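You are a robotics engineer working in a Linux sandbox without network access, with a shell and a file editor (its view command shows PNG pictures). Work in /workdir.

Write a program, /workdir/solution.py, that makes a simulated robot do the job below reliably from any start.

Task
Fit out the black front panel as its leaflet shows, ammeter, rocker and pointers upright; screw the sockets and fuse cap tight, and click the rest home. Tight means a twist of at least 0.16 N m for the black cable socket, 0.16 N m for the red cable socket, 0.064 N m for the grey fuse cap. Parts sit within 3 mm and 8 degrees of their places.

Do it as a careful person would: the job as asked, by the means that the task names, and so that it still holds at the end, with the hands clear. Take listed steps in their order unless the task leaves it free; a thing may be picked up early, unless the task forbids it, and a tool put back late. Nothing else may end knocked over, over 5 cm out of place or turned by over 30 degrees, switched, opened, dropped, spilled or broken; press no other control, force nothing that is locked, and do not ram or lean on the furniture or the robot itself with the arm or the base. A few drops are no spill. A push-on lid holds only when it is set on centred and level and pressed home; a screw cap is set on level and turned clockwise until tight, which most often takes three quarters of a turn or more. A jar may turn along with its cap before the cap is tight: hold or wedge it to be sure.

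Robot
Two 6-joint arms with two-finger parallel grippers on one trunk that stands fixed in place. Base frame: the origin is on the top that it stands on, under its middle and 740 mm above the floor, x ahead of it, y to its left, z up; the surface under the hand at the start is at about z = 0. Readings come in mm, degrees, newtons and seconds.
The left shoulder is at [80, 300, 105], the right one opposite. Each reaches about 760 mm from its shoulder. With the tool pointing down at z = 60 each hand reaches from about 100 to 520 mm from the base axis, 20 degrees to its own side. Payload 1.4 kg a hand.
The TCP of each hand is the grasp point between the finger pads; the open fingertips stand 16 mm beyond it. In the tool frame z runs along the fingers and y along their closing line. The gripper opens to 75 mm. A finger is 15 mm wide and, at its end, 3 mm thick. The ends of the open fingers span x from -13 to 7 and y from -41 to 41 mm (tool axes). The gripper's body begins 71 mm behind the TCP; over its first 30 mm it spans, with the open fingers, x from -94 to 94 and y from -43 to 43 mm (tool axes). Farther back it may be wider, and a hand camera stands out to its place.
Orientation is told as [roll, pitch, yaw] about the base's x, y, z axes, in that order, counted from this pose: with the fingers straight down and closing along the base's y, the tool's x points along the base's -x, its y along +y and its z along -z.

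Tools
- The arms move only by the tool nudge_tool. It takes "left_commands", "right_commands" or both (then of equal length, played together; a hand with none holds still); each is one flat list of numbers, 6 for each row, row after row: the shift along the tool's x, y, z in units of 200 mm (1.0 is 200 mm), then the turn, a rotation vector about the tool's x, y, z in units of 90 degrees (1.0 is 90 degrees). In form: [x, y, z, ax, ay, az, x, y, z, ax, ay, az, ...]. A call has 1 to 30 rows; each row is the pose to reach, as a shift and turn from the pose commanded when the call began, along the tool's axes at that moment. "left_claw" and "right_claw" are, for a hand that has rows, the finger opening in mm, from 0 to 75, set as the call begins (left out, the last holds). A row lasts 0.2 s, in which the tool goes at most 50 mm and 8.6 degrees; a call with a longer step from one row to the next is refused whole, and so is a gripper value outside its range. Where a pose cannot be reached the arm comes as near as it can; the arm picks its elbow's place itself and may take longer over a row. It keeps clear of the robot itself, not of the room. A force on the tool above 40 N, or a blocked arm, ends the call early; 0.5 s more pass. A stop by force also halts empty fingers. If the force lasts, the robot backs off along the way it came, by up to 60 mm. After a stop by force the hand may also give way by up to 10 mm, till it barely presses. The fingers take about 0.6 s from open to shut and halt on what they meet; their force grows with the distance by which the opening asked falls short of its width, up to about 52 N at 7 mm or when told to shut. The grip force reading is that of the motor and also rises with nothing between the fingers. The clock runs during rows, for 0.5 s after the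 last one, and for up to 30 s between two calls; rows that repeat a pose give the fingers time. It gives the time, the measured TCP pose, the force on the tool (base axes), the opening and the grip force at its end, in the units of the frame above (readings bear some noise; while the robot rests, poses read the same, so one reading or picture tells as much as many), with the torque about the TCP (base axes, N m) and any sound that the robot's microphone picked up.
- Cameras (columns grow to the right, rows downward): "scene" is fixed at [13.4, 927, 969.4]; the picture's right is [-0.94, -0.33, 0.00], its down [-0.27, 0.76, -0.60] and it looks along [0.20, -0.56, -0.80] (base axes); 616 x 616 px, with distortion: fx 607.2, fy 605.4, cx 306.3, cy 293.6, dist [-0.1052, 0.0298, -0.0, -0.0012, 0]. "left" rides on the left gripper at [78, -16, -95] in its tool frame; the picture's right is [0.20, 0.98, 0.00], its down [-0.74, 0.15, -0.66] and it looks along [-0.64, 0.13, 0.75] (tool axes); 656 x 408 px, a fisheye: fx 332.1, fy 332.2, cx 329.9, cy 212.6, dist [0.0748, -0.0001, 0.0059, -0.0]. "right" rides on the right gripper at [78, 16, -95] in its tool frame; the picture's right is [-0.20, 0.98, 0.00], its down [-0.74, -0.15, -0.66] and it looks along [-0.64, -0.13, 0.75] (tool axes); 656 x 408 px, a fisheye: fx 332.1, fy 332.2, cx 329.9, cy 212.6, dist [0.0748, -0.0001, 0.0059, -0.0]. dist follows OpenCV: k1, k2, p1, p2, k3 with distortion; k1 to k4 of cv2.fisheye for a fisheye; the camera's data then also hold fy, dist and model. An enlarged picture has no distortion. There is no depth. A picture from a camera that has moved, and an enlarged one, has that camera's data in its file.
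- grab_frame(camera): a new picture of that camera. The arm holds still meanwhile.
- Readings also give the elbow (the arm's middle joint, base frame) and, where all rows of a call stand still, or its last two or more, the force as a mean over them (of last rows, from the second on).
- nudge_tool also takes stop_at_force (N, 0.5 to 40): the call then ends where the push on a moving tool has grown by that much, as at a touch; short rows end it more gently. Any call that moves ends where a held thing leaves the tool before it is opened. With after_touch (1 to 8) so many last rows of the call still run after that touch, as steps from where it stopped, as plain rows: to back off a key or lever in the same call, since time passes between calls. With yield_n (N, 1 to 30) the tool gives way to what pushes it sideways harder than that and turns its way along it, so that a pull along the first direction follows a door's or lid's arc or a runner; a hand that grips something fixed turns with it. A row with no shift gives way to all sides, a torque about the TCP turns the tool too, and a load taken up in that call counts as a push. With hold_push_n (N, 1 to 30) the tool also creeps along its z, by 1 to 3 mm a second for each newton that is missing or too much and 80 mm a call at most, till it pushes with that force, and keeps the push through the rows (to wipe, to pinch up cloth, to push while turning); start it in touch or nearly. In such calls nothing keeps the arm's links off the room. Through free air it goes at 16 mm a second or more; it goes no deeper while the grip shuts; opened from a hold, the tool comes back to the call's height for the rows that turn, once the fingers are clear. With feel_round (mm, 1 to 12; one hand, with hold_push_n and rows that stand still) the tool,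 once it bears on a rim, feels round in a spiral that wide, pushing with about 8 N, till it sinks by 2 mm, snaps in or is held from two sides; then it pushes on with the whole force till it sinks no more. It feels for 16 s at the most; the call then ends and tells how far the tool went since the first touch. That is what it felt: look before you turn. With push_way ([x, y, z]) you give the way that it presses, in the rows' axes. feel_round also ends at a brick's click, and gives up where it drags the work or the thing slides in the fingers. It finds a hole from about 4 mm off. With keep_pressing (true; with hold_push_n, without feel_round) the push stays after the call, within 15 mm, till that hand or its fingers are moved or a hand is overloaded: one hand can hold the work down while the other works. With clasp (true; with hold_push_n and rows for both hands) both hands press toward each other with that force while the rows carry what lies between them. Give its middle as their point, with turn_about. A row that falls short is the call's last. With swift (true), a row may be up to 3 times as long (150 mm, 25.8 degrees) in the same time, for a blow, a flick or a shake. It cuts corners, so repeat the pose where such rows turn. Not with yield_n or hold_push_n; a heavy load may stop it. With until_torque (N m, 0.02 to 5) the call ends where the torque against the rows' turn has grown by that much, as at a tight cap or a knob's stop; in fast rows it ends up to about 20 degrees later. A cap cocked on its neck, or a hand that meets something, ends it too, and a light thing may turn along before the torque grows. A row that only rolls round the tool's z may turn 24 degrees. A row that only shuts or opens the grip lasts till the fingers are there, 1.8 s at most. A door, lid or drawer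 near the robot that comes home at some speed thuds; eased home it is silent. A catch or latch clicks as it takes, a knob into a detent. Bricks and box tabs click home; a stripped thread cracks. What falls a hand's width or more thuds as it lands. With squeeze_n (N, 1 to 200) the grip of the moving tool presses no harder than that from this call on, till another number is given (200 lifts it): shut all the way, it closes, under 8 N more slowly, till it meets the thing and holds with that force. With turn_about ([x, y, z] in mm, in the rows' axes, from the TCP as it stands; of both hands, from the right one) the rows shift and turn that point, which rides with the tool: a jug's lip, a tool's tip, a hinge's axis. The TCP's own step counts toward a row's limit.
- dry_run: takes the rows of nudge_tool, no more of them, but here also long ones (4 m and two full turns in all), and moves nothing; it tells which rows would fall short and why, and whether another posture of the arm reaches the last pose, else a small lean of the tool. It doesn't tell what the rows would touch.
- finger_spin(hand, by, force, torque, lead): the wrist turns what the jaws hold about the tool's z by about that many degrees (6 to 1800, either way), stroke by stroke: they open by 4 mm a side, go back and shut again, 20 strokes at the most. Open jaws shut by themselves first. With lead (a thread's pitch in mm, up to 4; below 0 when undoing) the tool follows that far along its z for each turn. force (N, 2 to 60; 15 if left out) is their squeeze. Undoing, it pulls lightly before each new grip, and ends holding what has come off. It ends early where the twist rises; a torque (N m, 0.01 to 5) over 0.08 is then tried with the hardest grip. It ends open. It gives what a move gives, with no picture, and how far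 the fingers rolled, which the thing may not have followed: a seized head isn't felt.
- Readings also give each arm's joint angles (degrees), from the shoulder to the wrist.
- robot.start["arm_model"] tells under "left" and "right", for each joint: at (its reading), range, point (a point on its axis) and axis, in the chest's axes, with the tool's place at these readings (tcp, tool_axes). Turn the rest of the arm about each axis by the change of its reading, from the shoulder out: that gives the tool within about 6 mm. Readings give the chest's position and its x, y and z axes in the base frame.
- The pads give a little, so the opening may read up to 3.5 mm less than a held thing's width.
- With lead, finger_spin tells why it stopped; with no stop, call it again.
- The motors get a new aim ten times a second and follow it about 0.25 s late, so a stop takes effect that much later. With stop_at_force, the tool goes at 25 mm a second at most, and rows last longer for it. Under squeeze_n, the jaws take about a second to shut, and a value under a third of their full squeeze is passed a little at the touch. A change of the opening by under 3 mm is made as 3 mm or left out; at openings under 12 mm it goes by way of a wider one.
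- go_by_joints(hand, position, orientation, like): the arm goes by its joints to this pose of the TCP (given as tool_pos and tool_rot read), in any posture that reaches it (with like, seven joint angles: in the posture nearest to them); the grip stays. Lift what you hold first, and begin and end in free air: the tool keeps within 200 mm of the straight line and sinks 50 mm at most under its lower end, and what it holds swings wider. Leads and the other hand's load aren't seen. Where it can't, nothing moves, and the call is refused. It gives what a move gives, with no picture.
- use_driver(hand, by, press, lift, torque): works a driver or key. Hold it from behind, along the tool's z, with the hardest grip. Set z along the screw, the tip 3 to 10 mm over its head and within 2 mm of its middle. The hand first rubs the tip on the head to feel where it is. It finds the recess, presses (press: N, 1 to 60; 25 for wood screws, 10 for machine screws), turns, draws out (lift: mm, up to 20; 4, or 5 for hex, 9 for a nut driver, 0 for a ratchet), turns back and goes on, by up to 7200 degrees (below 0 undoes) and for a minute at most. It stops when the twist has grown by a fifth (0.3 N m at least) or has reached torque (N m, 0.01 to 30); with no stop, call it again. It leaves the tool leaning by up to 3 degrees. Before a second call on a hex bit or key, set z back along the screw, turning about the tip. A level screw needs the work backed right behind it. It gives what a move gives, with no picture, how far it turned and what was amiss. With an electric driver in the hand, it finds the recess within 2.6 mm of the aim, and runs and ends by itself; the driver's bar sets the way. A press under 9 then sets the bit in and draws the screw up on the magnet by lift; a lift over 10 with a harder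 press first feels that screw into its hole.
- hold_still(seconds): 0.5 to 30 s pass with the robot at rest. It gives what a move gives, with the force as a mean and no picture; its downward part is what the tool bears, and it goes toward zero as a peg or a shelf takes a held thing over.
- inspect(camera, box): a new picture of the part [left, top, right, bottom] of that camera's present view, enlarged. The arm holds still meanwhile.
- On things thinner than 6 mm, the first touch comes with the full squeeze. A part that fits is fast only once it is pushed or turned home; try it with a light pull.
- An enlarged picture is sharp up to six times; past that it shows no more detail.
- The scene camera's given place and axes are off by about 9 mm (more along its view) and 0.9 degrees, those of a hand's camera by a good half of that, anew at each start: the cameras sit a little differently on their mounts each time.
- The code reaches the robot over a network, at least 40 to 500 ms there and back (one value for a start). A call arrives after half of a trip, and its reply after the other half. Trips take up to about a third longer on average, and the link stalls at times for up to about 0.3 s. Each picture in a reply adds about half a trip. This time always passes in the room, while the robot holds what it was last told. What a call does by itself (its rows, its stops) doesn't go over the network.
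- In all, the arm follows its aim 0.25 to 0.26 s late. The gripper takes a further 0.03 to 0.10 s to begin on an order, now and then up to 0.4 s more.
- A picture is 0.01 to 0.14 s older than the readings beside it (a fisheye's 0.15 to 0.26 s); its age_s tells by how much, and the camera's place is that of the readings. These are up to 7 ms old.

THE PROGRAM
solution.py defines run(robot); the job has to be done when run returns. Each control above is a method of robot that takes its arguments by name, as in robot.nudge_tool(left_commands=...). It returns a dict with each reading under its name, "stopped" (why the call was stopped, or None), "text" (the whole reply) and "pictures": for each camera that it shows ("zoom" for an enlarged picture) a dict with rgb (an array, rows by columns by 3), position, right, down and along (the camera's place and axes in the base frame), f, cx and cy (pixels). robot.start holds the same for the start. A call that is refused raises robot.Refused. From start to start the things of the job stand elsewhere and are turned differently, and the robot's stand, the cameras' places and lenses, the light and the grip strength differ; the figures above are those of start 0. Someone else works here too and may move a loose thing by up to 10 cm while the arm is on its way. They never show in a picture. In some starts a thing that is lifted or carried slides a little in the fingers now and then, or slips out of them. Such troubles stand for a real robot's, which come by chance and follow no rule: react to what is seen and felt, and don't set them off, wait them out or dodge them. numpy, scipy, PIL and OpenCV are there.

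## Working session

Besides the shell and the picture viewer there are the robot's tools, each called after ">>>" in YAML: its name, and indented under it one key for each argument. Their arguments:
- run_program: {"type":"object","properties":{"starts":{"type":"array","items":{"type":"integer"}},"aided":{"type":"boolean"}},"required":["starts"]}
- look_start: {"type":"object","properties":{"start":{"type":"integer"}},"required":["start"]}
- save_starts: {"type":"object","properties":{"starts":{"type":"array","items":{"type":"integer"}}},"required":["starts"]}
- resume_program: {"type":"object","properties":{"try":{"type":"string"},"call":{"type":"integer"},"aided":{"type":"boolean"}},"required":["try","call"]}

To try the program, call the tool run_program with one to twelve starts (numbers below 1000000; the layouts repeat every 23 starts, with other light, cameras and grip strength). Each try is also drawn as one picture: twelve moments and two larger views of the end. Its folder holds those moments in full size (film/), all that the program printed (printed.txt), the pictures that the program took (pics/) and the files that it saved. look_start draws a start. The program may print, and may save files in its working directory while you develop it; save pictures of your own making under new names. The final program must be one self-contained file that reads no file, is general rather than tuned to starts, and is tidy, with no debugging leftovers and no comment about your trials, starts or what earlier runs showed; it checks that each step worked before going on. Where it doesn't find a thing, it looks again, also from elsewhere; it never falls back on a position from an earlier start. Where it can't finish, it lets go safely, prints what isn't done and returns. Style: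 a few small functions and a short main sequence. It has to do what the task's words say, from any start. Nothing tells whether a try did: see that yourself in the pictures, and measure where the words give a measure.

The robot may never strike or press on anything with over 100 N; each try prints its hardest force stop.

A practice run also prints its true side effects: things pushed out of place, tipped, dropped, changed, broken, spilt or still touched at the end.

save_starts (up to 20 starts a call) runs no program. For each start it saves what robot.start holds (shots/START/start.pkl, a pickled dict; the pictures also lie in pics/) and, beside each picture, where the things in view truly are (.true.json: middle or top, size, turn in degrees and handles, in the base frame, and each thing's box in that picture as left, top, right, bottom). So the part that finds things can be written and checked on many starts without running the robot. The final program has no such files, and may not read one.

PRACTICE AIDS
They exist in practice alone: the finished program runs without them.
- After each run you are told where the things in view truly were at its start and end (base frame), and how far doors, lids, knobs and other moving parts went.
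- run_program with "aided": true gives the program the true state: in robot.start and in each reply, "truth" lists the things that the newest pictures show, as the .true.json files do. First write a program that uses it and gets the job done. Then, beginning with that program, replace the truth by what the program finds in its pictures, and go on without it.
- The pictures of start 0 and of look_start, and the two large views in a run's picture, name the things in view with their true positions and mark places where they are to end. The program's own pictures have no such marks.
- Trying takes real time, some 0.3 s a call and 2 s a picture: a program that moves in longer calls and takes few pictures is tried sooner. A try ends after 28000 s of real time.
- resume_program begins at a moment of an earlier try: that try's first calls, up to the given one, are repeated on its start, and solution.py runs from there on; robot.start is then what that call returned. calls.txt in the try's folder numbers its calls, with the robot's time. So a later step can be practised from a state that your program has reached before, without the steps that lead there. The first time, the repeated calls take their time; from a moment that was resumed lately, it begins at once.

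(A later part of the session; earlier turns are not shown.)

>>> run_program:
  starts: [0,1,18,22,6,7,2,3,4,8,11,13]
  aided: true

```text
start 0: the program ran to its end; ended at 1167 s after 607 calls; force stops 0; side effects: none; picture: runs/029_start0/film.png
truly, at the start (base frame, mm): panel fuse middle [250.0, 160.0, 19.0], turned 104.0 degrees; ammeter middle [388.0, 633.0, 18.0], turned -103.0 degrees; mains rocker middle [363.0, 223.0, 17.0], turned -92.0 degrees; green lamp lens middle [132.0, 339.0, 8.0], turned 52.0 degrees; yellow lamp lens middle [454.0, 132.0, 8.0], turned 40.0 degrees; black cable socket middle [409.0, 738.0, 17.0], turned -79.0 degrees; red cable socket middle [100.0, 463.0, 17.0], turned 90.0 degrees; grey fuse cap middle [166.0, 605.0, 10.0], turned -132.0 degrees; red pointer knob middle [278.0, 700.0, 11.0], turned -130.0 degrees; blue pointer knob middle [426.0, 283.0, 11.0], turned -34.0 degrees; red scrap tray middle [300.0, -340.0, 15.0], turned -90.0 degrees; red guard knob middle [220.0, -235.0, 9.0], turned 180.0 degrees; panel leaflet middle [568.0, 458.0, 133.0], turned -93.0 degrees; drive leaflet middle [579.0, -125.0, 133.0], turned -90.0 degrees; worn drive roller middle [410.0, 45.0, 6.0], turned -90.0 degrees; yellow roller knob middle [340.0, 45.0, 9.0], turned 180.0 degrees
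truly, at the end (base frame, mm): ammeter middle [393.0, 495.0, 46.0], turned -90.0 degrees; mains rocker middle [327.0, 388.0, 49.0], turned -90.0 degrees; green lamp lens middle [397.0, 428.0, 53.0], turned -74.0 degrees; yellow lamp lens middle [397.0, 386.0, 53.0], turned 21.0 degrees; black cable socket middle [250.0, 510.0, 51.0], turned -46.0 degrees; red cable socket middle [250.0, 390.0, 51.0], turned 0.0 degrees; grey fuse cap middle [250.0, 450.0, 68.0], turned 125.0 degrees; red pointer knob middle [323.0, 504.0, 63.0], turned -89.0 degrees; blue pointer knob middle [323.0, 446.0, 63.0], turned -92.0 degrees; red scrap tray middle [300.0, -340.0, 15.0], turned -90.0 degrees; red guard knob middle [220.0, -235.0, 9.0], turned 180.0 degrees; drive leaflet middle [579.0, -125.0, 133.0], turned -90.0 degrees; clear roller guard middle [215.0, -115.0, 6.0], turned -90.0 degrees; yellow roller knob middle [340.0, 45.0, 9.0], turned 180.0 degrees; new drive roller middle [250.0, 45.0, 6.0], turned -65.0 degrees; panel leaflet middle [568.0, 458.0, 133.0], turned -93.0 degrees
yellow lens: the yellow lens did not go in
black socket: the hand is held up
black socket: the hand is held up

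start 1: the program ran to its end; ended at 1527 s after 940 calls; force stops 0; side effects: none; picture: runs/029_start1/film.png
truly, at the start (base frame, mm): panel fuse middle [132.0, 107.0, 19.0], turned -100.0 degrees; ammeter middle [375.0, 546.0, 18.0], turned 172.0 degrees; mains rocker middle [397.0, 155.0, 12.0], turned 123.0 degrees; green lamp lens middle [128.0, 370.0, 8.0], turned 124.0 degrees; yellow lamp lens middle [240.0, 89.0, 8.0], turned -149.0 degrees; black cable socket middle [129.0, 505.0, 17.0], turned 13.0 degrees; grey fuse cap middle [102.0, 656.0, 10.0], turned 63.0 degrees; red pointer knob middle [346.0, 629.0, 11.0], turned -118.0 degrees; drive leaflet middle [529.0, -175.0, 133.0], turned -90.0 degrees; red scrap tray middle [250.0, -390.0, 15.0], turned -90.0 degrees; panel leaflet middle [525.0, 500.0, 133.0], turned -90.0 degrees; red guard knob middle [170.0, -285.0, 9.0], turned 180.0 degrees; clear roller guard middle [165.0, -165.0, 6.0], turned -90.0 degrees; worn drive roller middle [360.0, -5.0, 6.0], turned -90.0 degrees; yellow roller knob middle [290.0, -5.0, 9.0], turned 180.0 degrees; new drive roller middle [200.0, -5.0, 6.0], turned -65.0 degrees
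truly, at the end (base frame, mm): ammeter middle [343.0, 445.0, 46.0], turned -90.0 degrees; mains rocker middle [277.0, 338.0, 49.0], turned -91.0 degrees; green lamp lens middle [347.0, 378.0, 53.0], turned 136.0 degrees; yellow lamp lens middle [347.0, 336.0, 53.0], turned 147.0 degrees; black cable socket middle [200.0, 460.0, 51.0], turned -63.0 degrees; red cable socket middle [200.0, 340.0, 51.0], turned -105.0 degrees; grey fuse cap middle [200.0, 400.0, 68.0], turned 108.0 degrees; red pointer knob middle [273.0, 454.0, 63.0], turned -90.0 degrees; blue pointer knob middle [273.0, 396.0, 63.0], turned -90.0 degrees; drive leaflet middle [529.0, -175.0, 133.0], turned -90.0 degrees; red scrap tray middle [250.0, -390.0, 15.0], turned -90.0 degrees; red guard knob middle [170.0, -285.0, 9.0], turned 180.0 degrees; clear roller guard middle [165.0, -165.0, 6.0], turned -90.0 degrees; panel leaflet middle [525.0, 500.0, 133.0], turned -90.0 degrees; worn drive roller middle [360.0, -5.0, 6.0], turned -90.0 degrees; new drive roller middle [200.0, -5.0, 6.0], turned -65.0 degrees
rocker: the rocker is not fast
green lens: the green lens did not go in
green lens: the green lens did not go in
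green lens: the green lens is not fast
green lens: the green lens did not go in
yellow lens: the yellow lens did not go in

start 18: the program ran to its end; ended at 1621 s after 777 calls; force stops 0; side effects: none; picture: runs/029_start18/film.png
truly, at the start (base frame, mm): panel fuse middle [478.0, 228.0, 19.0], turned 161.0 degrees; ammeter middle [375.0, 547.0, 18.0], turned -112.0 degrees; mains rocker middle [508.0, 27.0, 12.0], turned 138.0 degrees; green lamp lens middle [502.0, 147.0, 8.0], turned 60.0 degrees; yellow lamp lens middle [493.0, 97.0, 8.0], turned -71.0 degrees; black cable socket middle [203.0, 412.0, 17.0], turned -144.0 degrees; red cable socket middle [262.0, 213.0, 17.0], turned 156.0 degrees; grey fuse cap middle [120.0, 423.0, 10.0], turned -92.0 degrees; red pointer knob middle [458.0, 577.0, 11.0], turned 23.0 degrees; blue pointer knob middle [185.0, 299.0, 11.0], turned 64.0 degrees; red guard knob middle [270.0, -335.0, 9.0], turned 180.0 degrees; red scrap tray middle [350.0, -440.0, 15.0], turned -90.0 degrees; clear roller guard middle [265.0, -215.0, 6.0], turned -90.0 degrees; drive leaflet middle [629.0, -225.0, 133.0], turned -90.0 degrees; yellow roller knob middle [390.0, -55.0, 9.0], turned 180.0 degrees; worn drive roller middle [460.0, -55.0, 6.0], turned -90.0 degrees
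truly, at the end (base frame, mm): panel fuse middle [300.0, 350.0, 53.0], turned -100.0 degrees; ammeter middle [443.0, 395.0, 46.0], turned -90.0 degrees; mains rocker middle [377.0, 288.0, 49.0], turned -90.0 degrees; green lamp lens middle [447.0, 328.0, 53.0], turned 63.0 degrees; yellow lamp lens middle [447.0, 286.0, 53.0], turned 34.0 degrees; black cable socket middle [300.0, 410.0, 51.0], turned -159.0 degrees; red cable socket middle [300.0, 290.0, 51.0], turned -166.0 degrees; grey fuse cap middle [120.0, 423.0, 10.0], turned -92.0 degrees; red pointer knob middle [373.0, 404.0, 63.0], turned -90.0 degrees; blue pointer knob middle [373.0, 346.0, 63.0], turned -90.0 degrees; red guard knob middle [270.0, -335.0, 9.0], turned 180.0 degrees; red scrap tray middle [350.0, -440.0, 15.0], turned -90.0 degrees; clear roller guard middle [265.0, -215.0, 6.0], turned -90.0 degrees; drive leaflet middle [629.0, -225.0, 133.0], turned -90.0 degrees; yellow roller knob middle [390.0, -55.0, 9.0], turned 180.0 degrees; worn drive roller middle [460.0, -55.0, 6.0], turned -90.0 degrees
rocker: the rocker is not where it was
yellow lens: the yellow lens did not go in
fuse cap: the fuse cap is not in the hand
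fuse cap: the fuse cap is not in the hand
fuse cap: the fuse cap is not in the hand
fuse cap: the fuse cap is not in the hand
fuse cap: the fuse cap is not in the hand
fuse cap: the fuse cap is not in the hand
fuse cap: the fuse cap is not in the hand
fuse cap: the fuse cap is not in the hand
fuse cap: the fuse cap is not in the hand
fuse cap: the fuse cap is not in the hand
fuse cap: the fuse cap is not in the hand
fuse cap: the fuse cap is not in the hand
fuse cap: the fuse cap is not in the hand
fuse cap: the fuse cap is not in the hand
fuse cap: the fuse cap is not in the hand

start 22: the program ran to its end; ended at 1356 s after 607 calls; force stops 0; side effects: none; picture: runs/029_start22/film.png
truly, at the start (base frame, mm): panel fuse middle [480.0, 323.0, 19.0], turned 17.0 degrees; ammeter middle [441.0, 604.0, 18.0], turned -152.0 degrees; mains rocker middle [526.0, 123.0, 12.0], turned -13.0 degrees; green lamp lens middle [397.0, 186.0, 8.0], turned 65.0 degrees; yellow lamp lens middle [228.0, 467.0, 8.0], turned 126.0 degrees; black cable socket middle [364.0, 662.0, 17.0], turned 73.0 degrees; red cable socket middle [432.0, 311.0, 17.0], turned 23.0 degrees; grey fuse cap middle [389.0, 718.0, 10.0], turned -154.0 degrees; red pointer knob middle [167.0, 549.0, 11.0], turned 5.0 degrees; blue pointer knob middle [162.0, 408.0, 11.0], turned -5.0 degrees; red scrap tray middle [350.0, -340.0, 15.0], turned -90.0 degrees; red guard knob middle [270.0, -235.0, 9.0], turned 180.0 degrees; clear roller guard middle [265.0, -115.0, 6.0], turned -90.0 degrees; drive leaflet middle [629.0, -125.0, 133.0], turned -90.0 degrees; yellow roller knob middle [390.0, 45.0, 9.0], turned 180.0 degrees; worn drive roller middle [460.0, 45.0, 6.0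], turned -90.0 degrees
truly, at the end (base frame, mm): ammeter middle [443.0, 495.0, 46.0], turned -90.0 degrees; mains rocker middle [377.0, 388.0, 49.0], turned -90.0 degrees; green lamp lens middle [447.0, 428.0, 53.0], turned 86.0 degrees; yellow lamp lens middle [447.0, 386.0, 53.0], turned -105.0 degrees; black cable socket middle [300.0, 510.0, 51.0], turned 46.0 degrees; red cable socket middle [300.0, 390.0, 51.0], turned 42.0 degrees; grey fuse cap middle [300.0, 450.0, 68.0], turned 82.0 degrees; red pointer knob middle [373.0, 504.0, 63.0], turned -90.0 degrees; blue pointer knob middle [373.0, 446.0, 63.0], turned -90.0 degrees; red scrap tray middle [350.0, -340.0, 15.0], turned -90.0 degrees; red guard knob middle [270.0, -235.0, 9.0], turned 180.0 degrees; clear roller guard middle [265.0, -115.0, 6.0], turned -90.0 degrees; drive leaflet middle [629.0, -125.0, 133.0], turned -90.0 degrees; new drive roller middle [300.0, 45.0, 6.0], turned -65.0 degrees; yellow roller knob middle [390.0, 45.0, 9.0], turned 180.0 degrees; worn drive roller middle [460.0, 45.0, 6.0], turned -90.0 degrees
fuse: the fuse did not go in

start 6: the program ran to its end; ended at 1318 s after 666 calls; force stops 0; side effects: none; picture: runs/029_start6/film.png
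truly, at the start (base frame, mm): panel fuse middle [423.0, 182.0, 19.0], turned 101.0 degrees; ammeter middle [413.0, 582.0, 18.0], turned -57.0 degrees; mains rocker middle [460.0, 133.0, 12.0], turned 96.0 degrees; green lamp lens middle [170.0, 205.0, 8.0], turned 74.0 degrees; yellow lamp lens middle [327.0, 118.0, 8.0], turned -8.0 degrees; black cable socket middle [273.0, 544.0, 17.0], turned 150.0 degrees; red cable socket middle [295.0, 191.0, 17.0], turned -76.0 degrees; grey fuse cap middle [396.0, 657.0, 10.0], turned 169.0 degrees; red pointer knob middle [442.0, 662.0, 11.0], turned -91.0 degrees; blue pointer knob middle [172.0, 365.0, 11.0], turned -169.0 degrees; red scrap tray middle [350.0, -390.0, 15.0], turned -90.0 degrees; red guard knob middle [270.0, -285.0, 9.0], turned 180.0 degrees; clear roller guard middle [265.0, -165.0, 6.0], turned -90.0 degrees; drive leaflet middle [629.0, -175.0, 133.0], turned -90.0 degrees; yellow roller knob middle [390.0, -5.0, 9.0], turned 180.0 degrees; worn drive roller middle [460.0, -5.0, 6.0], turned -90.0 degrees
truly, at the end (base frame, mm): ammeter middle [443.0, 445.0, 46.0], turned -91.0 degrees; mains rocker middle [377.0, 338.0, 49.0], turned -89.0 degrees; green lamp lens middle [447.0, 378.0, 53.0], turned 111.0 degrees; yellow lamp lens middle [447.0, 336.0, 53.0], turned 95.0 degrees; black cable socket middle [300.0, 460.0, 51.0], turned -36.0 degrees; red cable socket middle [300.0, 340.0, 51.0], turned 38.0 degrees; grey fuse cap middle [300.0, 400.0, 68.0], turned -71.0 degrees; red pointer knob middle [373.0, 454.0, 63.0], turned -90.0 degrees; blue pointer knob middle [373.0, 396.0, 63.0], turned -92.0 degrees; red scrap tray middle [350.0, -390.0, 15.0], turned -90.0 degrees; red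 guard knob middle [270.0, -285.0, 9.0], turned 180.0 degrees; clear roller guard middle [265.0, -165.0, 6.0], turned -90.0 degrees; drive leaflet middle [629.0, -175.0, 133.0], turned -90.0 degrees; yellow roller knob middle [390.0, -5.0, 9.0], turned 180.0 degrees; panel leaflet middle [618.0, 377.0, 133.0], turned -91.0 degrees; worn drive roller middle [460.0, -5.0, 6.0], turned -90.0 degrees
fuse cap: the fuse cap did not go in
red knob: the red knob did not go in
red knob: the red knob did not go in
red knob: the red knob did not go in
red knob: the red knob did not go in

start 7: the program ran to its end; ended at 1355 s after 664 calls; force stops 0; side effects: none; picture: runs/029_start7/film.png
truly, at the start (base frame, mm): panel fuse middle [226.0, 513.0, 19.0], turned 150.0 degrees; ammeter middle [433.0, 569.0, 18.0], turned -131.0 degrees; mains rocker middle [463.0, 222.0, 12.0], turned 102.0 degrees; green lamp lens middle [183.0, 288.0, 8.0], turned -118.0 degrees; yellow lamp lens middle [291.0, 137.0, 8.0], turned -170.0 degrees; black cable socket middle [270.0, 563.0, 17.0], turned -55.0 degrees; red cable socket middle [246.0, 263.0, 17.0], turned 176.0 degrees; grey fuse cap middle [351.0, 529.0, 10.0], turned -12.0 degrees; red pointer knob middle [315.0, 636.0, 11.0], turned -130.0 degrees; blue pointer knob middle [349.0, 164.0, 11.0], turned -49.0 degrees; red scrap tray middle [350.0, -390.0, 15.0], turned -90.0 degrees; red guard knob middle [270.0, -285.0, 9.0], turned 180.0 degrees; clear roller guard middle [265.0, -165.0, 6.0], turned -90.0 degrees; drive leaflet middle [629.0, -175.0, 133.0], turned -90.0 degrees; yellow roller knob middle [390.0, -5.0, 9.0], turned 180.0 degrees; worn drive roller middle [460.0, -5.0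, 6.0], turned -90.0 degrees
truly, at the end (base frame, mm): ammeter middle [443.0, 445.0, 46.0], turned -90.0 degrees; mains rocker middle [377.0, 338.0, 49.0], turned -90.0 degrees; green lamp lens middle [447.0, 378.0, 53.0], turned -17.0 degrees; yellow lamp lens middle [447.0, 336.0, 53.0], turned -106.0 degrees; black cable socket middle [300.0, 460.0, 51.0], turned 50.0 degrees; red cable socket middle [300.0, 340.0, 51.0], turned 60.0 degrees; grey fuse cap middle [300.0, 400.0, 68.0], turned 168.0 degrees; red pointer knob middle [373.0, 454.0, 63.0], turned -89.0 degrees; blue pointer knob middle [373.0, 396.0, 63.0], turned -90.0 degrees; red scrap tray middle [350.0, -390.0, 15.0], turned -90.0 degrees; red guard knob middle [270.0, -285.0, 9.0], turned 180.0 degrees; clear roller guard middle [265.0, -165.0, 6.0], turned -90.0 degrees; drive leaflet middle [629.0, -175.0, 133.0], turned -90.0 degrees; yellow roller knob middle [390.0, -5.0, 9.0], turned 180.0 degrees; worn drive roller middle [460.0, -5.0, 6.0], turned -90.0 degrees; panel leaflet middle [613.0, 382.0, 133.0], turned -91.0 degrees
yellow lens: the yellow lens did not go in
yellow lens: the yellow lens did not go in
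yellow lens: the yellow lens did not go in
yellow lens: the yellow lens did not go in

start 2: the program ran to its end; ended at 2468 s after 1207 calls; force stops 0; side effects: none; picture: runs/029_start2/film.png
truly, at the start (base frame, mm): panel fuse middle [161.0, 247.0, 19.0], turned -8.0 degrees; ammeter middle [459.0, 660.0, 18.0], turned -153.0 degrees; mains rocker middle [337.0, 152.0, 12.0], turned 53.0 degrees; green lamp lens middle [235.0, 505.0, 8.0], turned 95.0 degrees; yellow lamp lens middle [557.0, 190.0, 8.0], turned -82.0 degrees; black cable socket middle [306.0, 660.0, 17.0], turned 7.0 degrees; red cable socket middle [426.0, 265.0, 17.0], turned 126.0 degrees; grey fuse cap middle [181.0, 567.0, 10.0], turned -44.0 degrees; red pointer knob middle [356.0, 542.0, 11.0], turned 81.0 degrees; blue pointer knob middle [177.0, 397.0, 11.0], turned -151.0 degrees; red scrap tray middle [350.0, -390.0, 15.0], turned -90.0 degrees; red guard knob middle [270.0, -285.0, 9.0], turned 180.0 degrees; clear roller guard middle [265.0, -165.0, 6.0], turned -90.0 degrees; drive leaflet middle [629.0, -175.0, 133.0], turned -90.0 degrees; yellow roller knob middle [390.0, -5.0, 9.0], turned 180.0 degrees; worn drive roller middle [460.0, -5.0, 6.0], turned -90.0 degrees
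truly, at the end (base frame, mm): ammeter middle [443.0, 445.0, 46.0], turned -90.0 degrees; mains rocker middle [377.0, 338.0, 49.0], turned -91.0 degrees; green lamp lens middle [447.0, 378.0, 53.0], turned -117.0 degrees; yellow lamp lens middle [447.0, 336.0, 53.0], turned 157.0 degrees; black cable socket middle [300.0, 460.0, 51.0], turned 167.0 degrees; red cable socket middle [300.0, 340.0, 51.0], turned 75.0 degrees; grey fuse cap middle [286.0, 343.0, 77.0], turned -106.0 degrees; red pointer knob middle [373.0, 454.0, 63.0], turned -89.0 degrees; blue pointer knob middle [373.0, 396.0, 63.0], turned -91.0 degrees; red scrap tray middle [350.0, -390.0, 15.0], turned -90.0 degrees; red guard knob middle [270.0, -285.0, 9.0], turned 180.0 degrees; clear roller guard middle [265.0, -165.0, 6.0], turned -90.0 degrees; drive leaflet middle [629.0, -175.0, 133.0], turned -90.0 degrees; yellow roller knob middle [390.0, -5.0, 9.0], turned 180.0 degrees; worn drive roller middle [460.0, -5.0, 6.0], turned -90.0 degrees; new drive roller middle [300.0, -5.0, 6.0], turned -65.0 degrees
yellow lens: the yellow lens is not where it was
yellow lens: the yellow lens is not where it was
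yellow lens: the hand is held up
yellow lens: the yellow lens is not in the hand
yellow lens: the hand is held up
fuse: the fuse is not where it was
fuse: the fuse is not where it was
fuse: the fuse is not where it was
fuse: the fuse is not in the hand
fuse: the fuse is not in the hand
fuse: the fuse is not in the hand
fuse: the fuse is not where it was
fuse: the fuse is not where it was
fuse: the fuse is not in the hand
fuse: there is no room to take the fuse
fuse: the fuse is not where it was
fuse: there is no room to take the fuse
fuse: there is no room to take the fuse
fuse: there is no room to take the fuse
fuse cap: the fuse cap is not in the hand
fuse cap: the fuse cap is not in the hand
fuse cap: the fuse cap is not in the hand
fuse cap: the fuse cap is not in the hand
fuse cap: the fuse cap is not in the hand
fuse cap: the fuse cap is not in the hand
fuse cap: the fuse cap is not in the hand
fuse cap: the fuse cap is not in the hand
fuse cap: the fuse cap is not in the hand
fuse cap: the fuse cap is not in the hand
fuse cap: the fuse cap is not in the hand
fuse cap: the fuse cap is not in the hand
fuse cap: the fuse cap is not in the hand
fuse cap: the fuse cap is not in the hand

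start 3: the program ran to its end; ended at 3007 s after 1480 calls; force stops 0; side effects: none; picture: runs/029_start3/film.png
truly, at the start (base frame, mm): panel fuse middle [580.0, 112.0, 19.0], turned 34.0 degrees; ammeter middle [462.0, 580.0, 18.0], turned -86.0 degrees; mains rocker middle [421.0, 135.0, 12.0], turned -70.0 degrees; green lamp lens middle [279.0, 269.0, 8.0], turned -17.0 degrees; yellow lamp lens middle [480.0, 248.0, 8.0], turned 104.0 degrees; black cable socket middle [213.0, 524.0, 17.0], turned 174.0 degrees; red cable socket middle [241.0, 183.0, 17.0], turned -133.0 degrees; grey fuse cap middle [231.0, 300.0, 10.0], turned 86.0 degrees; red pointer knob middle [394.0, 612.0, 11.0], turned 16.0 degrees; blue pointer knob middle [344.0, 175.0, 11.0], turned -94.0 degrees; red scrap tray middle [350.0, -390.0, 15.0], turned -90.0 degrees; red guard knob middle [270.0, -285.0, 9.0], turned 180.0 degrees; clear roller guard middle [265.0, -165.0, 6.0], turned -90.0 degrees; panel leaflet middle [618.0, 372.0, 133.0], turned -92.0 degrees; drive leaflet middle [629.0, -175.0, 133.0], turned -90.0 degrees; yellow roller knob middle [390.0, -5.0, 9.0], turned 180.0 degrees
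truly, at the end (base frame, mm): panel fuse middle [263.0, 362.0, 55.0], turned -81.0 degrees; ammeter middle [443.0, 445.0, 46.0], turned -90.0 degrees; mains rocker middle [401.0, 414.0, 65.0], turned -162.0 degrees; green lamp lens middle [103.0, 341.0, 15.0], turned 66.0 degrees; yellow lamp lens middle [447.0, 336.0, 53.0], turned 179.0 degrees; black cable socket middle [300.0, 460.0, 51.0], turned 110.0 degrees; red cable socket middle [300.0, 340.0, 51.0], turned 165.0 degrees; grey fuse cap middle [300.0, 400.0, 68.0], turned -8.0 degrees; red pointer knob middle [515.0, 492.0, 19.0], turned -25.0 degrees; blue pointer knob middle [373.0, 396.0, 63.0], turned -91.0 degrees; red scrap tray middle [350.0, -390.0, 15.0], turned -90.0 degrees; red guard knob middle [270.0, -285.0, 9.0], turned 180.0 degrees; clear roller guard middle [265.0, -165.0, 6.0], turned -90.0 degrees; drive leaflet middle [629.0, -175.0, 133.0], turned -90.0 degrees; yellow roller knob middle [390.0, -5.0, 9.0], turned 180.0 degrees; worn drive roller middle [460.0, -5.0, 6.0], turned -90.0 degrees
rocker: the rocker is not where it was
rocker: the rocker is not where it was
rocker: the rocker is not where it was
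rocker: the rocker is not where it was
rocker: the rocker is not where it was
rocker: the rocker is not where it was
rocker: the rocker is not where it was
rocker: the rocker is not where it was
rocker: the rocker is not where it was
rocker: the rocker is not where it was
rocker: the rocker is not where it was
rocker: the rocker is not where it was
rocker: the rocker is not where it was
rocker: the rocker is not where it was
green lens: the green lens is not to be found
yellow lens: the yellow lens is not where it was
fuse: the fuse is not in the hand
fuse: the fuse is not in the hand
fuse: there is no room to take the fuse
fuse: the fuse is not to be found
red knob: the red knob is not to be found
blue knob: the blue knob is not in the hand
blue knob: the blue knob is not where it was
blue knob: the blue knob is not in the hand
blue knob: the blue knob is not where it was

start 4: the program ran to its end; ended at 2060 s after 1063 calls; force stops 0; side effects: none; picture: runs/029_start4/film.png
truly, at the start (base frame, mm): panel fuse middle [508.0, 76.0, 19.0], turned 142.0 degrees; ammeter middle [391.0, 502.0, 18.0], turned -99.0 degrees; mains rocker middle [425.0, 218.0, 17.0], turned 105.0 degrees; green lamp lens middle [572.0, 80.0, 8.0], turned 132.0 degrees; yellow lamp lens middle [425.0, 81.0, 8.0], turned 38.0 degrees; black cable socket middle [445.0, 615.0, 17.0], turned 146.0 degrees; red cable socket middle [252.0, 122.0, 17.0], turned 89.0 degrees; grey fuse cap middle [198.0, 365.0, 10.0], turned -109.0 degrees; red pointer knob middle [231.0, 499.0, 11.0], turned -20.0 degrees; blue pointer knob middle [237.0, 200.0, 11.0], turned 25.0 degrees; red guard knob middle [270.0, -335.0, 9.0], turned 180.0 degrees; red scrap tray middle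 [350.0, -440.0, 15.0], turned -90.0 degrees; clear roller guard middle [265.0, -215.0, 6.0], turned -90.0 degrees; drive leaflet middle [629.0, -225.0, 133.0], turned -90.0 degrees; yellow roller knob middle [390.0, -55.0, 9.0], turned 180.0 degrees; worn drive roller middle [460.0, -55.0, 6.0], turned -90.0 degrees
truly, at the end (base frame, mm): ammeter middle [443.0, 395.0, 46.0], turned -90.0 degrees; mains rocker middle [377.0, 288.0, 49.0], turned -90.0 degrees; green lamp lens middle [447.0, 328.0, 53.0], turned 3.0 degrees; yellow lamp lens middle [447.0, 286.0, 53.0], turned 85.0 degrees; black cable socket middle [300.0, 410.0, 51.0], turned -151.0 degrees; red cable socket middle [300.0, 290.0, 51.0], turned 131.0 degrees; grey fuse cap middle [300.0, 350.0, 68.0], turned -30.0 degrees; red pointer knob middle [426.0, 379.0, 74.0], turned -19.0 degrees; blue pointer knob middle [373.0, 346.0, 63.0], turned -91.0 degrees; red guard knob middle [270.0, -335.0, 9.0], turned 180.0 degrees; red scrap tray middle [350.0, -440.0, 15.0], turned -90.0 degrees; clear roller guard middle [265.0, -215.0, 6.0], turned -90.0 degrees; drive leaflet middle [629.0, -225.0, 133.0], turned -90.0 degrees; yellow roller knob middle [390.0, -55.0, 9.0], turned 180.0 degrees; worn drive roller middle [460.0, -55.0, 6.0], turned -90.0 degrees; new drive roller middle [300.0, -55.0, 6.0], turned -65.0 degrees
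green lens: the green lens did not go in
yellow lens: the yellow lens did not go in
yellow lens: the yellow lens did not go in
yellow lens: the yellow lens did not go in
red knob: the red knob is not where it was
red knob: the red knob is not in the hand
red knob: the red knob is not to be found

start 8: the program ran to its end; ended at 2193 s after 906 calls; force stops 0; side effects: none; picture: runs/029_start8/film.png
truly, at the start (base frame, mm): panel fuse middle [458.0, 63.0, 19.0], turned 156.0 degrees; ammeter middle [315.0, 441.0, 18.0], turned -176.0 degrees; mains rocker middle [380.0, -15.0, 12.0], turned -166.0 degrees; green lamp lens middle [178.0, 100.0, 8.0], turned 131.0 degrees; yellow lamp lens middle [367.0, 167.0, 8.0], turned 161.0 degrees; black cable socket middle [217.0, 256.0, 17.0], turned 36.0 degrees; red cable socket middle [595.0, 26.0, 17.0], turned -66.0 degrees; grey fuse cap middle [213.0, 394.0, 10.0], turned -83.0 degrees; red pointer knob middle [213.0, 481.0, 11.0], turned 169.0 degrees; blue pointer knob middle [503.0, 13.0, 11.0], turned -162.0 degrees; clear roller guard middle [265.0, -265.0, 6.0], turned -90.0 degrees; red guard knob middle [270.0, -385.0, 9.0], turned 180.0 degrees; yellow roller knob middle [390.0, -105.0, 9.0], turned 180.0 degrees; drive leaflet middle [629.0, -275.0, 133.0], turned -90.0 degrees; red scrap tray middle [350.0, -490.0, 15.0], turned -90.0 degrees; worn drive roller middle [460.0, -105.0, 6.0], turned -90.0 degrees
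truly, at the end (base frame, mm): panel fuse middle [300.0, 300.0, 53.0], turned -172.0 degrees; ammeter middle [443.0, 345.0, 46.0], turned -90.0 degrees; mains rocker middle [514.0, 274.0, 25.0], turned 1.0 degrees; green lamp lens middle [447.0, 278.0, 53.0], turned 81.0 degrees; yellow lamp lens middle [447.0, 236.0, 53.0], turned -35.0 degrees; black cable socket middle [300.0, 360.0, 51.0], turned -114.0 degrees; red cable socket middle [300.0, 240.0, 51.0], turned -136.0 degrees; grey fuse cap middle [473.0, 299.0, 61.0], turned -153.0 degrees; red pointer knob middle [516.0, 213.0, 25.0], turned 143.0 degrees; blue pointer knob middle [373.0, 296.0, 63.0], turned -89.0 degrees; clear roller guard middle [265.0, -265.0, 6.0], turned -90.0 degrees; red guard knob middle [270.0, -385.0, 9.0], turned 180.0 degrees; yellow roller knob middle [390.0, -105.0, 9.0], turned 180.0 degrees; drive leaflet middle [629.0, -275.0, 133.0], turned -90.0 degrees; red scrap tray middle [350.0, -490.0, 15.0], turned -90.0 degrees; worn drive roller middle [460.0, -105.0, 6.0], turned -90.0 degrees
rocker: there is no room to take the rocker
rocker: the rocker is not in the hand
rocker: the rocker is not where it was
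rocker: the rocker is not where it was
rocker: the rocker is not where it was
rocker: the rocker is not where it was
rocker: the rocker is not where it was
rocker: the rocker is not where it was
rocker: the rocker is not in the hand
rocker: the rocker is not where it was
rocker: the rocker is not where it was
rocker: the rocker is not in the hand
rocker: the rocker is not where it was
rocker: the rocker is not in the hand
fuse cap: the fuse cap is not in the hand
fuse cap: the fuse cap is not in the hand
fuse cap: the fuse cap is not in the hand
fuse cap: the fuse cap is not in the hand
fuse cap: the fuse cap is not in the hand
fuse cap: the fuse cap is not in the hand
fuse cap: the fuse cap is not in the hand
fuse cap: the fuse cap is not in the hand
fuse cap: the fuse cap is not in the hand
fuse cap: the fuse cap is not in the hand
fuse cap: the fuse cap is not in the hand
fuse cap: the fuse cap is not in the hand
fuse cap: the fuse cap is not in the hand
fuse cap: the fuse cap is not in the hand
red knob: the red knob is not to be found
blue knob: the blue knob did not go in

start 11: the program ran to its end; ended at 2667 s after 1084 calls; force stops 0; side effects: none; picture: runs/029_start11/film.png
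truly, at the start (base frame, mm): panel fuse middle [460.0, 171.0, 19.0], turned -82.0 degrees; ammeter middle [406.0, 647.0, 18.0], turned -41.0 degrees; mains rocker middle [521.0, 185.0, 17.0], turned -88.0 degrees; green lamp lens middle [336.0, 251.0, 8.0], turned 156.0 degrees; yellow lamp lens middle [385.0, 322.0, 8.0], turned -18.0 degrees; black cable socket middle [147.0, 468.0, 17.0], turned -29.0 degrees; red cable socket middle [256.0, 271.0, 17.0], turned 0.0 degrees; grey fuse cap middle [498.0, 662.0, 10.0], turned -161.0 degrees; red pointer knob middle [225.0, 361.0, 11.0], turned 110.0 degrees; blue pointer knob middle [486.0, 229.0, 11.0], turned -79.0 degrees; red scrap tray middle [350.0, -340.0, 15.0], turned -90.0 degrees; red guard knob middle [270.0, -235.0, 9.0], turned 180.0 degrees; clear roller guard middle [265.0, -115.0, 6.0], turned -90.0 degrees; yellow roller knob middle [390.0, 45.0, 9.0], turned 180.0 degrees; panel leaflet middle [629.0, 465.0, 133.0], turned -90.0 degrees; worn drive roller middle [460.0, 45.0, 6.0], turned -90.0 degrees
truly, at the end (base frame, mm): panel fuse middle [523.0, 553.0, 5.0], turned 178.0 degrees; ammeter middle [443.0, 495.0, 46.0], turned -90.0 degrees; mains rocker middle [377.0, 388.0, 49.0], turned -90.0 degrees; green lamp lens middle [447.0, 428.0, 53.0], turned -105.0 degrees; yellow lamp lens middle [447.0, 386.0, 53.0], turned -135.0 degrees; black cable socket middle [300.0, 510.0, 51.0], turned -170.0 degrees; red cable socket middle [300.0, 390.0, 51.0], turned 29.0 degrees; grey fuse cap middle [465.0, 314.0, 11.0], turned -87.0 degrees; red pointer knob middle [520.0, 474.0, 19.0], turned -28.0 degrees; blue pointer knob middle [373.0, 446.0, 63.0], turned -89.0 degrees; red scrap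 tray middle [350.0, -340.0, 15.0], turned -90.0 degrees; red guard knob middle [270.0, -235.0, 9.0], turned 180.0 degrees; clear roller guard middle [265.0, -115.0, 6.0], turned -90.0 degrees; drive leaflet middle [629.0, -125.0, 133.0], turned -90.0 degrees; new drive roller middle [300.0, 45.0, 6.0], turned -65.0 degrees; worn drive roller middle [460.0, 45.0, 6.0], turned -90.0 degrees
ammeter: stopped in row 4 (left hand): the held thing left the tool; the commanded pose is now the measured one
fuse: there is no room to take the fuse
fuse: there is no room to take the fuse
fuse: there is no room to take the fuse
fuse: there is no room to take the fuse
fuse: there is no room to take the fuse
fuse: there is no room to take the fuse
fuse: there is no room to take the fuse
fuse: the fuse is not in the hand
fuse: the fuse is not to be found
fuse cap: the fuse cap is not in the hand
fuse cap: the fuse cap is not where it was
fuse cap: the fuse cap is not in the hand
fuse cap: the fuse cap is not in the hand
fuse cap: the fuse cap is not in the hand
fuse cap: the fuse cap is not in the hand
fuse cap: the fuse cap is not in the hand
fuse cap: the fuse cap is not in the hand
fuse cap: the fuse cap is not in the hand
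fuse cap: the fuse cap is not where it was
fuse cap: the fuse cap is not in the hand
fuse cap: the fuse cap is not in the hand
fuse cap: the fuse cap is not in the hand
fuse cap: the fuse cap is not in the hand
red knob: there is no room to take the red knob
red knob: there is no room to take the red knob
red knob: there is no room to take the red knob
red knob: there is no room to take the red knob
red knob: there is no room to take the red knob
red knob: there is no room to take the red knob
red knob: there is no room to take the red knob
red knob: there is no room to take the red knob
red knob: there is no room to take the red knob
red knob: there is no room to take the red knob
red knob: there is no room to take the red knob
red knob: there is no room to take the red knob
red knob: there is no room to take the red knob
red knob: there is no room to take the red knob

start 13: the program ran to its end; ended at 2568 s after 1280 calls; force stops 0; side effects: none; picture: runs/029_start13/film.png
truly, at the start (base frame, mm): panel fuse middle [398.0, 124.0, 19.0], turned -167.0 degrees; ammeter middle [356.0, 640.0, 18.0], turned 57.0 degrees; mains rocker middle [454.0, 259.0, 12.0], turned 143.0 degrees; green lamp lens middle [205.0, 334.0, 8.0], turned 94.0 degrees; yellow lamp lens middle [220.0, 466.0, 8.0], turned 55.0 degrees; black cable socket middle [259.0, 580.0, 17.0], turned -178.0 degrees; red cable socket middle [168.0, 222.0, 17.0], turned 102.0 degrees; grey fuse cap middle [387.0, 551.0, 10.0], turned -118.0 degrees; red pointer knob middle [332.0, 534.0, 11.0], turned 75.0 degrees; blue pointer knob middle [262.0, 193.0, 11.0], turned -135.0 degrees; red scrap tray middle [350.0, -390.0, 15.0], turned -90.0 degrees; red guard knob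 middle [270.0, -285.0, 9.0], turned 180.0 degrees; clear roller guard middle [265.0, -165.0, 6.0], turned -90.0 degrees; drive leaflet middle [629.0, -175.0, 133.0], turned -90.0 degrees; yellow roller knob middle [390.0, -5.0, 9.0], turned 180.0 degrees; worn drive roller middle [460.0, -5.0, 6.0], turned -90.0 degrees
truly, at the end (base frame, mm): ammeter middle [443.0, 445.0, 46.0], turned -90.0 degrees; mains rocker middle [265.0, 366.0, 65.0], turned 8.0 degrees; yellow lamp lens middle [104.0, 375.0, 15.0], turned -168.0 degrees; black cable socket middle [300.0, 460.0, 51.0], turned 80.0 degrees; red cable socket middle [300.0, 340.0, 55.0], turned 59.0 degrees; grey fuse cap middle [300.0, 400.0, 68.0], turned -138.0 degrees; red pointer knob middle [373.0, 454.0, 63.0], turned -90.0 degrees; blue pointer knob middle [373.0, 396.0, 63.0], turned -90.0 degrees; red scrap tray middle [350.0, -390.0, 15.0], turned -90.0 degrees; red guard knob middle [270.0, -285.0, 9.0], turned 180.0 degrees; clear roller guard middle [265.0, -165.0, 6.0], turned -90.0 degrees; drive leaflet middle [629.0, -175.0, 133.0], turned -90.0 degrees; yellow roller knob middle [390.0, -5.0, 9.0], turned 180.0 degrees; panel leaflet middle [606.0, 420.0, 133.0], turned -88.0 degrees; worn drive roller middle [460.0, -5.0, 6.0], turned -90.0 degrees; new drive roller middle [300.0, -5.0, 6.0], turned -65.0 degrees
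rocker: the rocker is not in the hand
rocker: the rocker is not in the hand
rocker: the rocker is not in the hand
rocker: the rocker is not in the hand
rocker: the rocker is not where it was
rocker: the rocker is not in the hand
rocker: the rocker is not in the hand
rocker: the rocker is not to be found
green lens: the green lens is not to be found
yellow lens: there is no room to take the yellow lens
yellow lens: there is no room to take the yellow lens
yellow lens: there is no room to take the yellow lens
yellow lens: there is no room to take the yellow lens
yellow lens: there is no room to take the yellow lens
yellow lens: there is no room to take the yellow lens
yellow lens: there is no room to take the yellow lens
yellow lens: there is no room to take the yellow lens
yellow lens: there is no room to take the yellow lens
yellow lens: there is no room to take the yellow lens
yellow lens: there is no room to take the yellow lens
yellow lens: there is no room to take the yellow lens
yellow lens: there is no room to take the yellow lens
yellow lens: there is no room to take the yellow lens
black socket: the black socket is not where it was
fuse: the fuse did not go in
fuse: the fuse did not go in
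fuse: the fuse did not go in
blue knob: the blue knob did not go in
```

```bash
cd /workdir; ls dev; wc -l dev/*.py | tail -40; ls runs | tail -15; cat dev/ls.sh dev/lg.sh dev/build.sh
```

```text
arm.py
bench.py
blob.py
blob.sh
build.sh
e1.py
e10.py
e11.py
e12.py
e13.py
e14.py
e15.py
e16.py
e2.py
e3.py
e4.py
e5.py
e6.py
e7.py
e8.py
e9.py
geo.py
ins.sh
job.py
kin.py
kin0.py
lg.sh
lib0.py
ls.sh
main.py
match.py
models.py
mont.py
panel.py
parts.py
plan.py
t1.py
t2.py
t3.py
t4.py
t5.py
tail.py
u2.py
util.py
v1
v2
v3
v4
v5
v6
vis.py
   247 dev/bench.py
     1 dev/blob.py
    16 dev/e1.py
    71 dev/e10.py
    65 dev/e11.py
    16 dev/e12.py
    28 dev/e13.py
    44 dev/e14.py
    16 dev/e15.py
    24 dev/e16.py
    19 dev/e2.py
     9 dev/e3.py
    29 dev/e4.py
    25 dev/e5.py
    12 dev/e6.py
    32 dev/e7.py
    13 dev/e8.py
    17 dev/e9.py
    53 dev/geo.py
   283 dev/job.py
    96 dev/kin.py
    19 dev/kin0.py
    73 dev/lib0.py
    12 dev/main.py
    97 dev/match.py
    33 dev/models.py
    12 dev/mont.py
    52 dev/panel.py
    91 dev/parts.py
   303 dev/plan.py
     5 dev/t1.py
    64 dev/t2.py
    18 dev/t3.py
    43 dev/t4.py
    17 dev/t5.py
    56 dev/tail.py
    80 dev/u2.py
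    21 dev/util.py
   214 dev/vis.py
  2519 total
028_start6
028_start7
028_start9
029_start0
029_start1
029_start11
029_start13
029_start18
029_start2
029_start22
029_start3
029_start4
029_start6
029_start7
029_start8
#!/bin/bash
# condensed log: run from [to]
W=600 /workdir/dev/lg.sh "$@" | python3 -c "
import sys,re
n='';out=[]
for l in sys.stdin:
    l=l.strip()
    if l.startswith('#'):
        n=l.split()[0];m=re.search(r' w [\d.]+ [\d.]+ (.+)',l)
        if m: out.append(n+'!'+re.sub(r'; the commanded pose is now the measured one|\(left hand\)|stopped in ','',m.group(1))[:${X:-110}])
        elif 'dry_run' in l and 'every row' not in l: out.append('dry!')
        continue
    if l.startswith(('guess','plan direct','local','above','dipped','dragged','righted','grasp off')) and not ${A:-0}: continue
    l=re.sub(r'(\d\.\d)\d(?=[ \]])',r'\1',l) if '[' in l and not l.startswith(('measure','in hand','seen','at')) else l
    if l.startswith('measure'): l=re.sub(r'[()\[\]]','',l.split('[',1)[1])[:${M:-32}]
    if l.startswith('at '): l=re.sub(r'(\d+)\.\d+(?=[ \]].*low)',r'\1',l).replace('tilt','t').replace('yaw','y')
    if l.startswith('====='): out.append('\n'+n+' '+l)
    else: out.append(l.replace('[ ','[').replace(' ]',']'))
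print(' | '.join(out))"
#!/bin/bash
# lg.sh run from-pattern [to-pattern]
sed -n "/$2/,${3:-\$}p" /workdir/runs/$1/log.txt | grep -v "grab_frame\|inspect" | sed -E "s/np.float64//g; s/(\.[0-9])[0-9]{5,}/\1/g; s/nudge_ //; s/'//g; s/left_//g; s/stops so far: [0-9]+, the hardest at [0-9]+ N//; s/, push_way: \[[^]]*\]//; s/ +/ /g; s/, / /g; s/^\[ *[0-9]+\] //" | cut -c1-${W:-250}
#!/bin/bash
# build.sh parts... -> solution.py
cd /workdir/dev; for f in "$@"; do cat $f.py; echo; echo; done > ../solution.py
```

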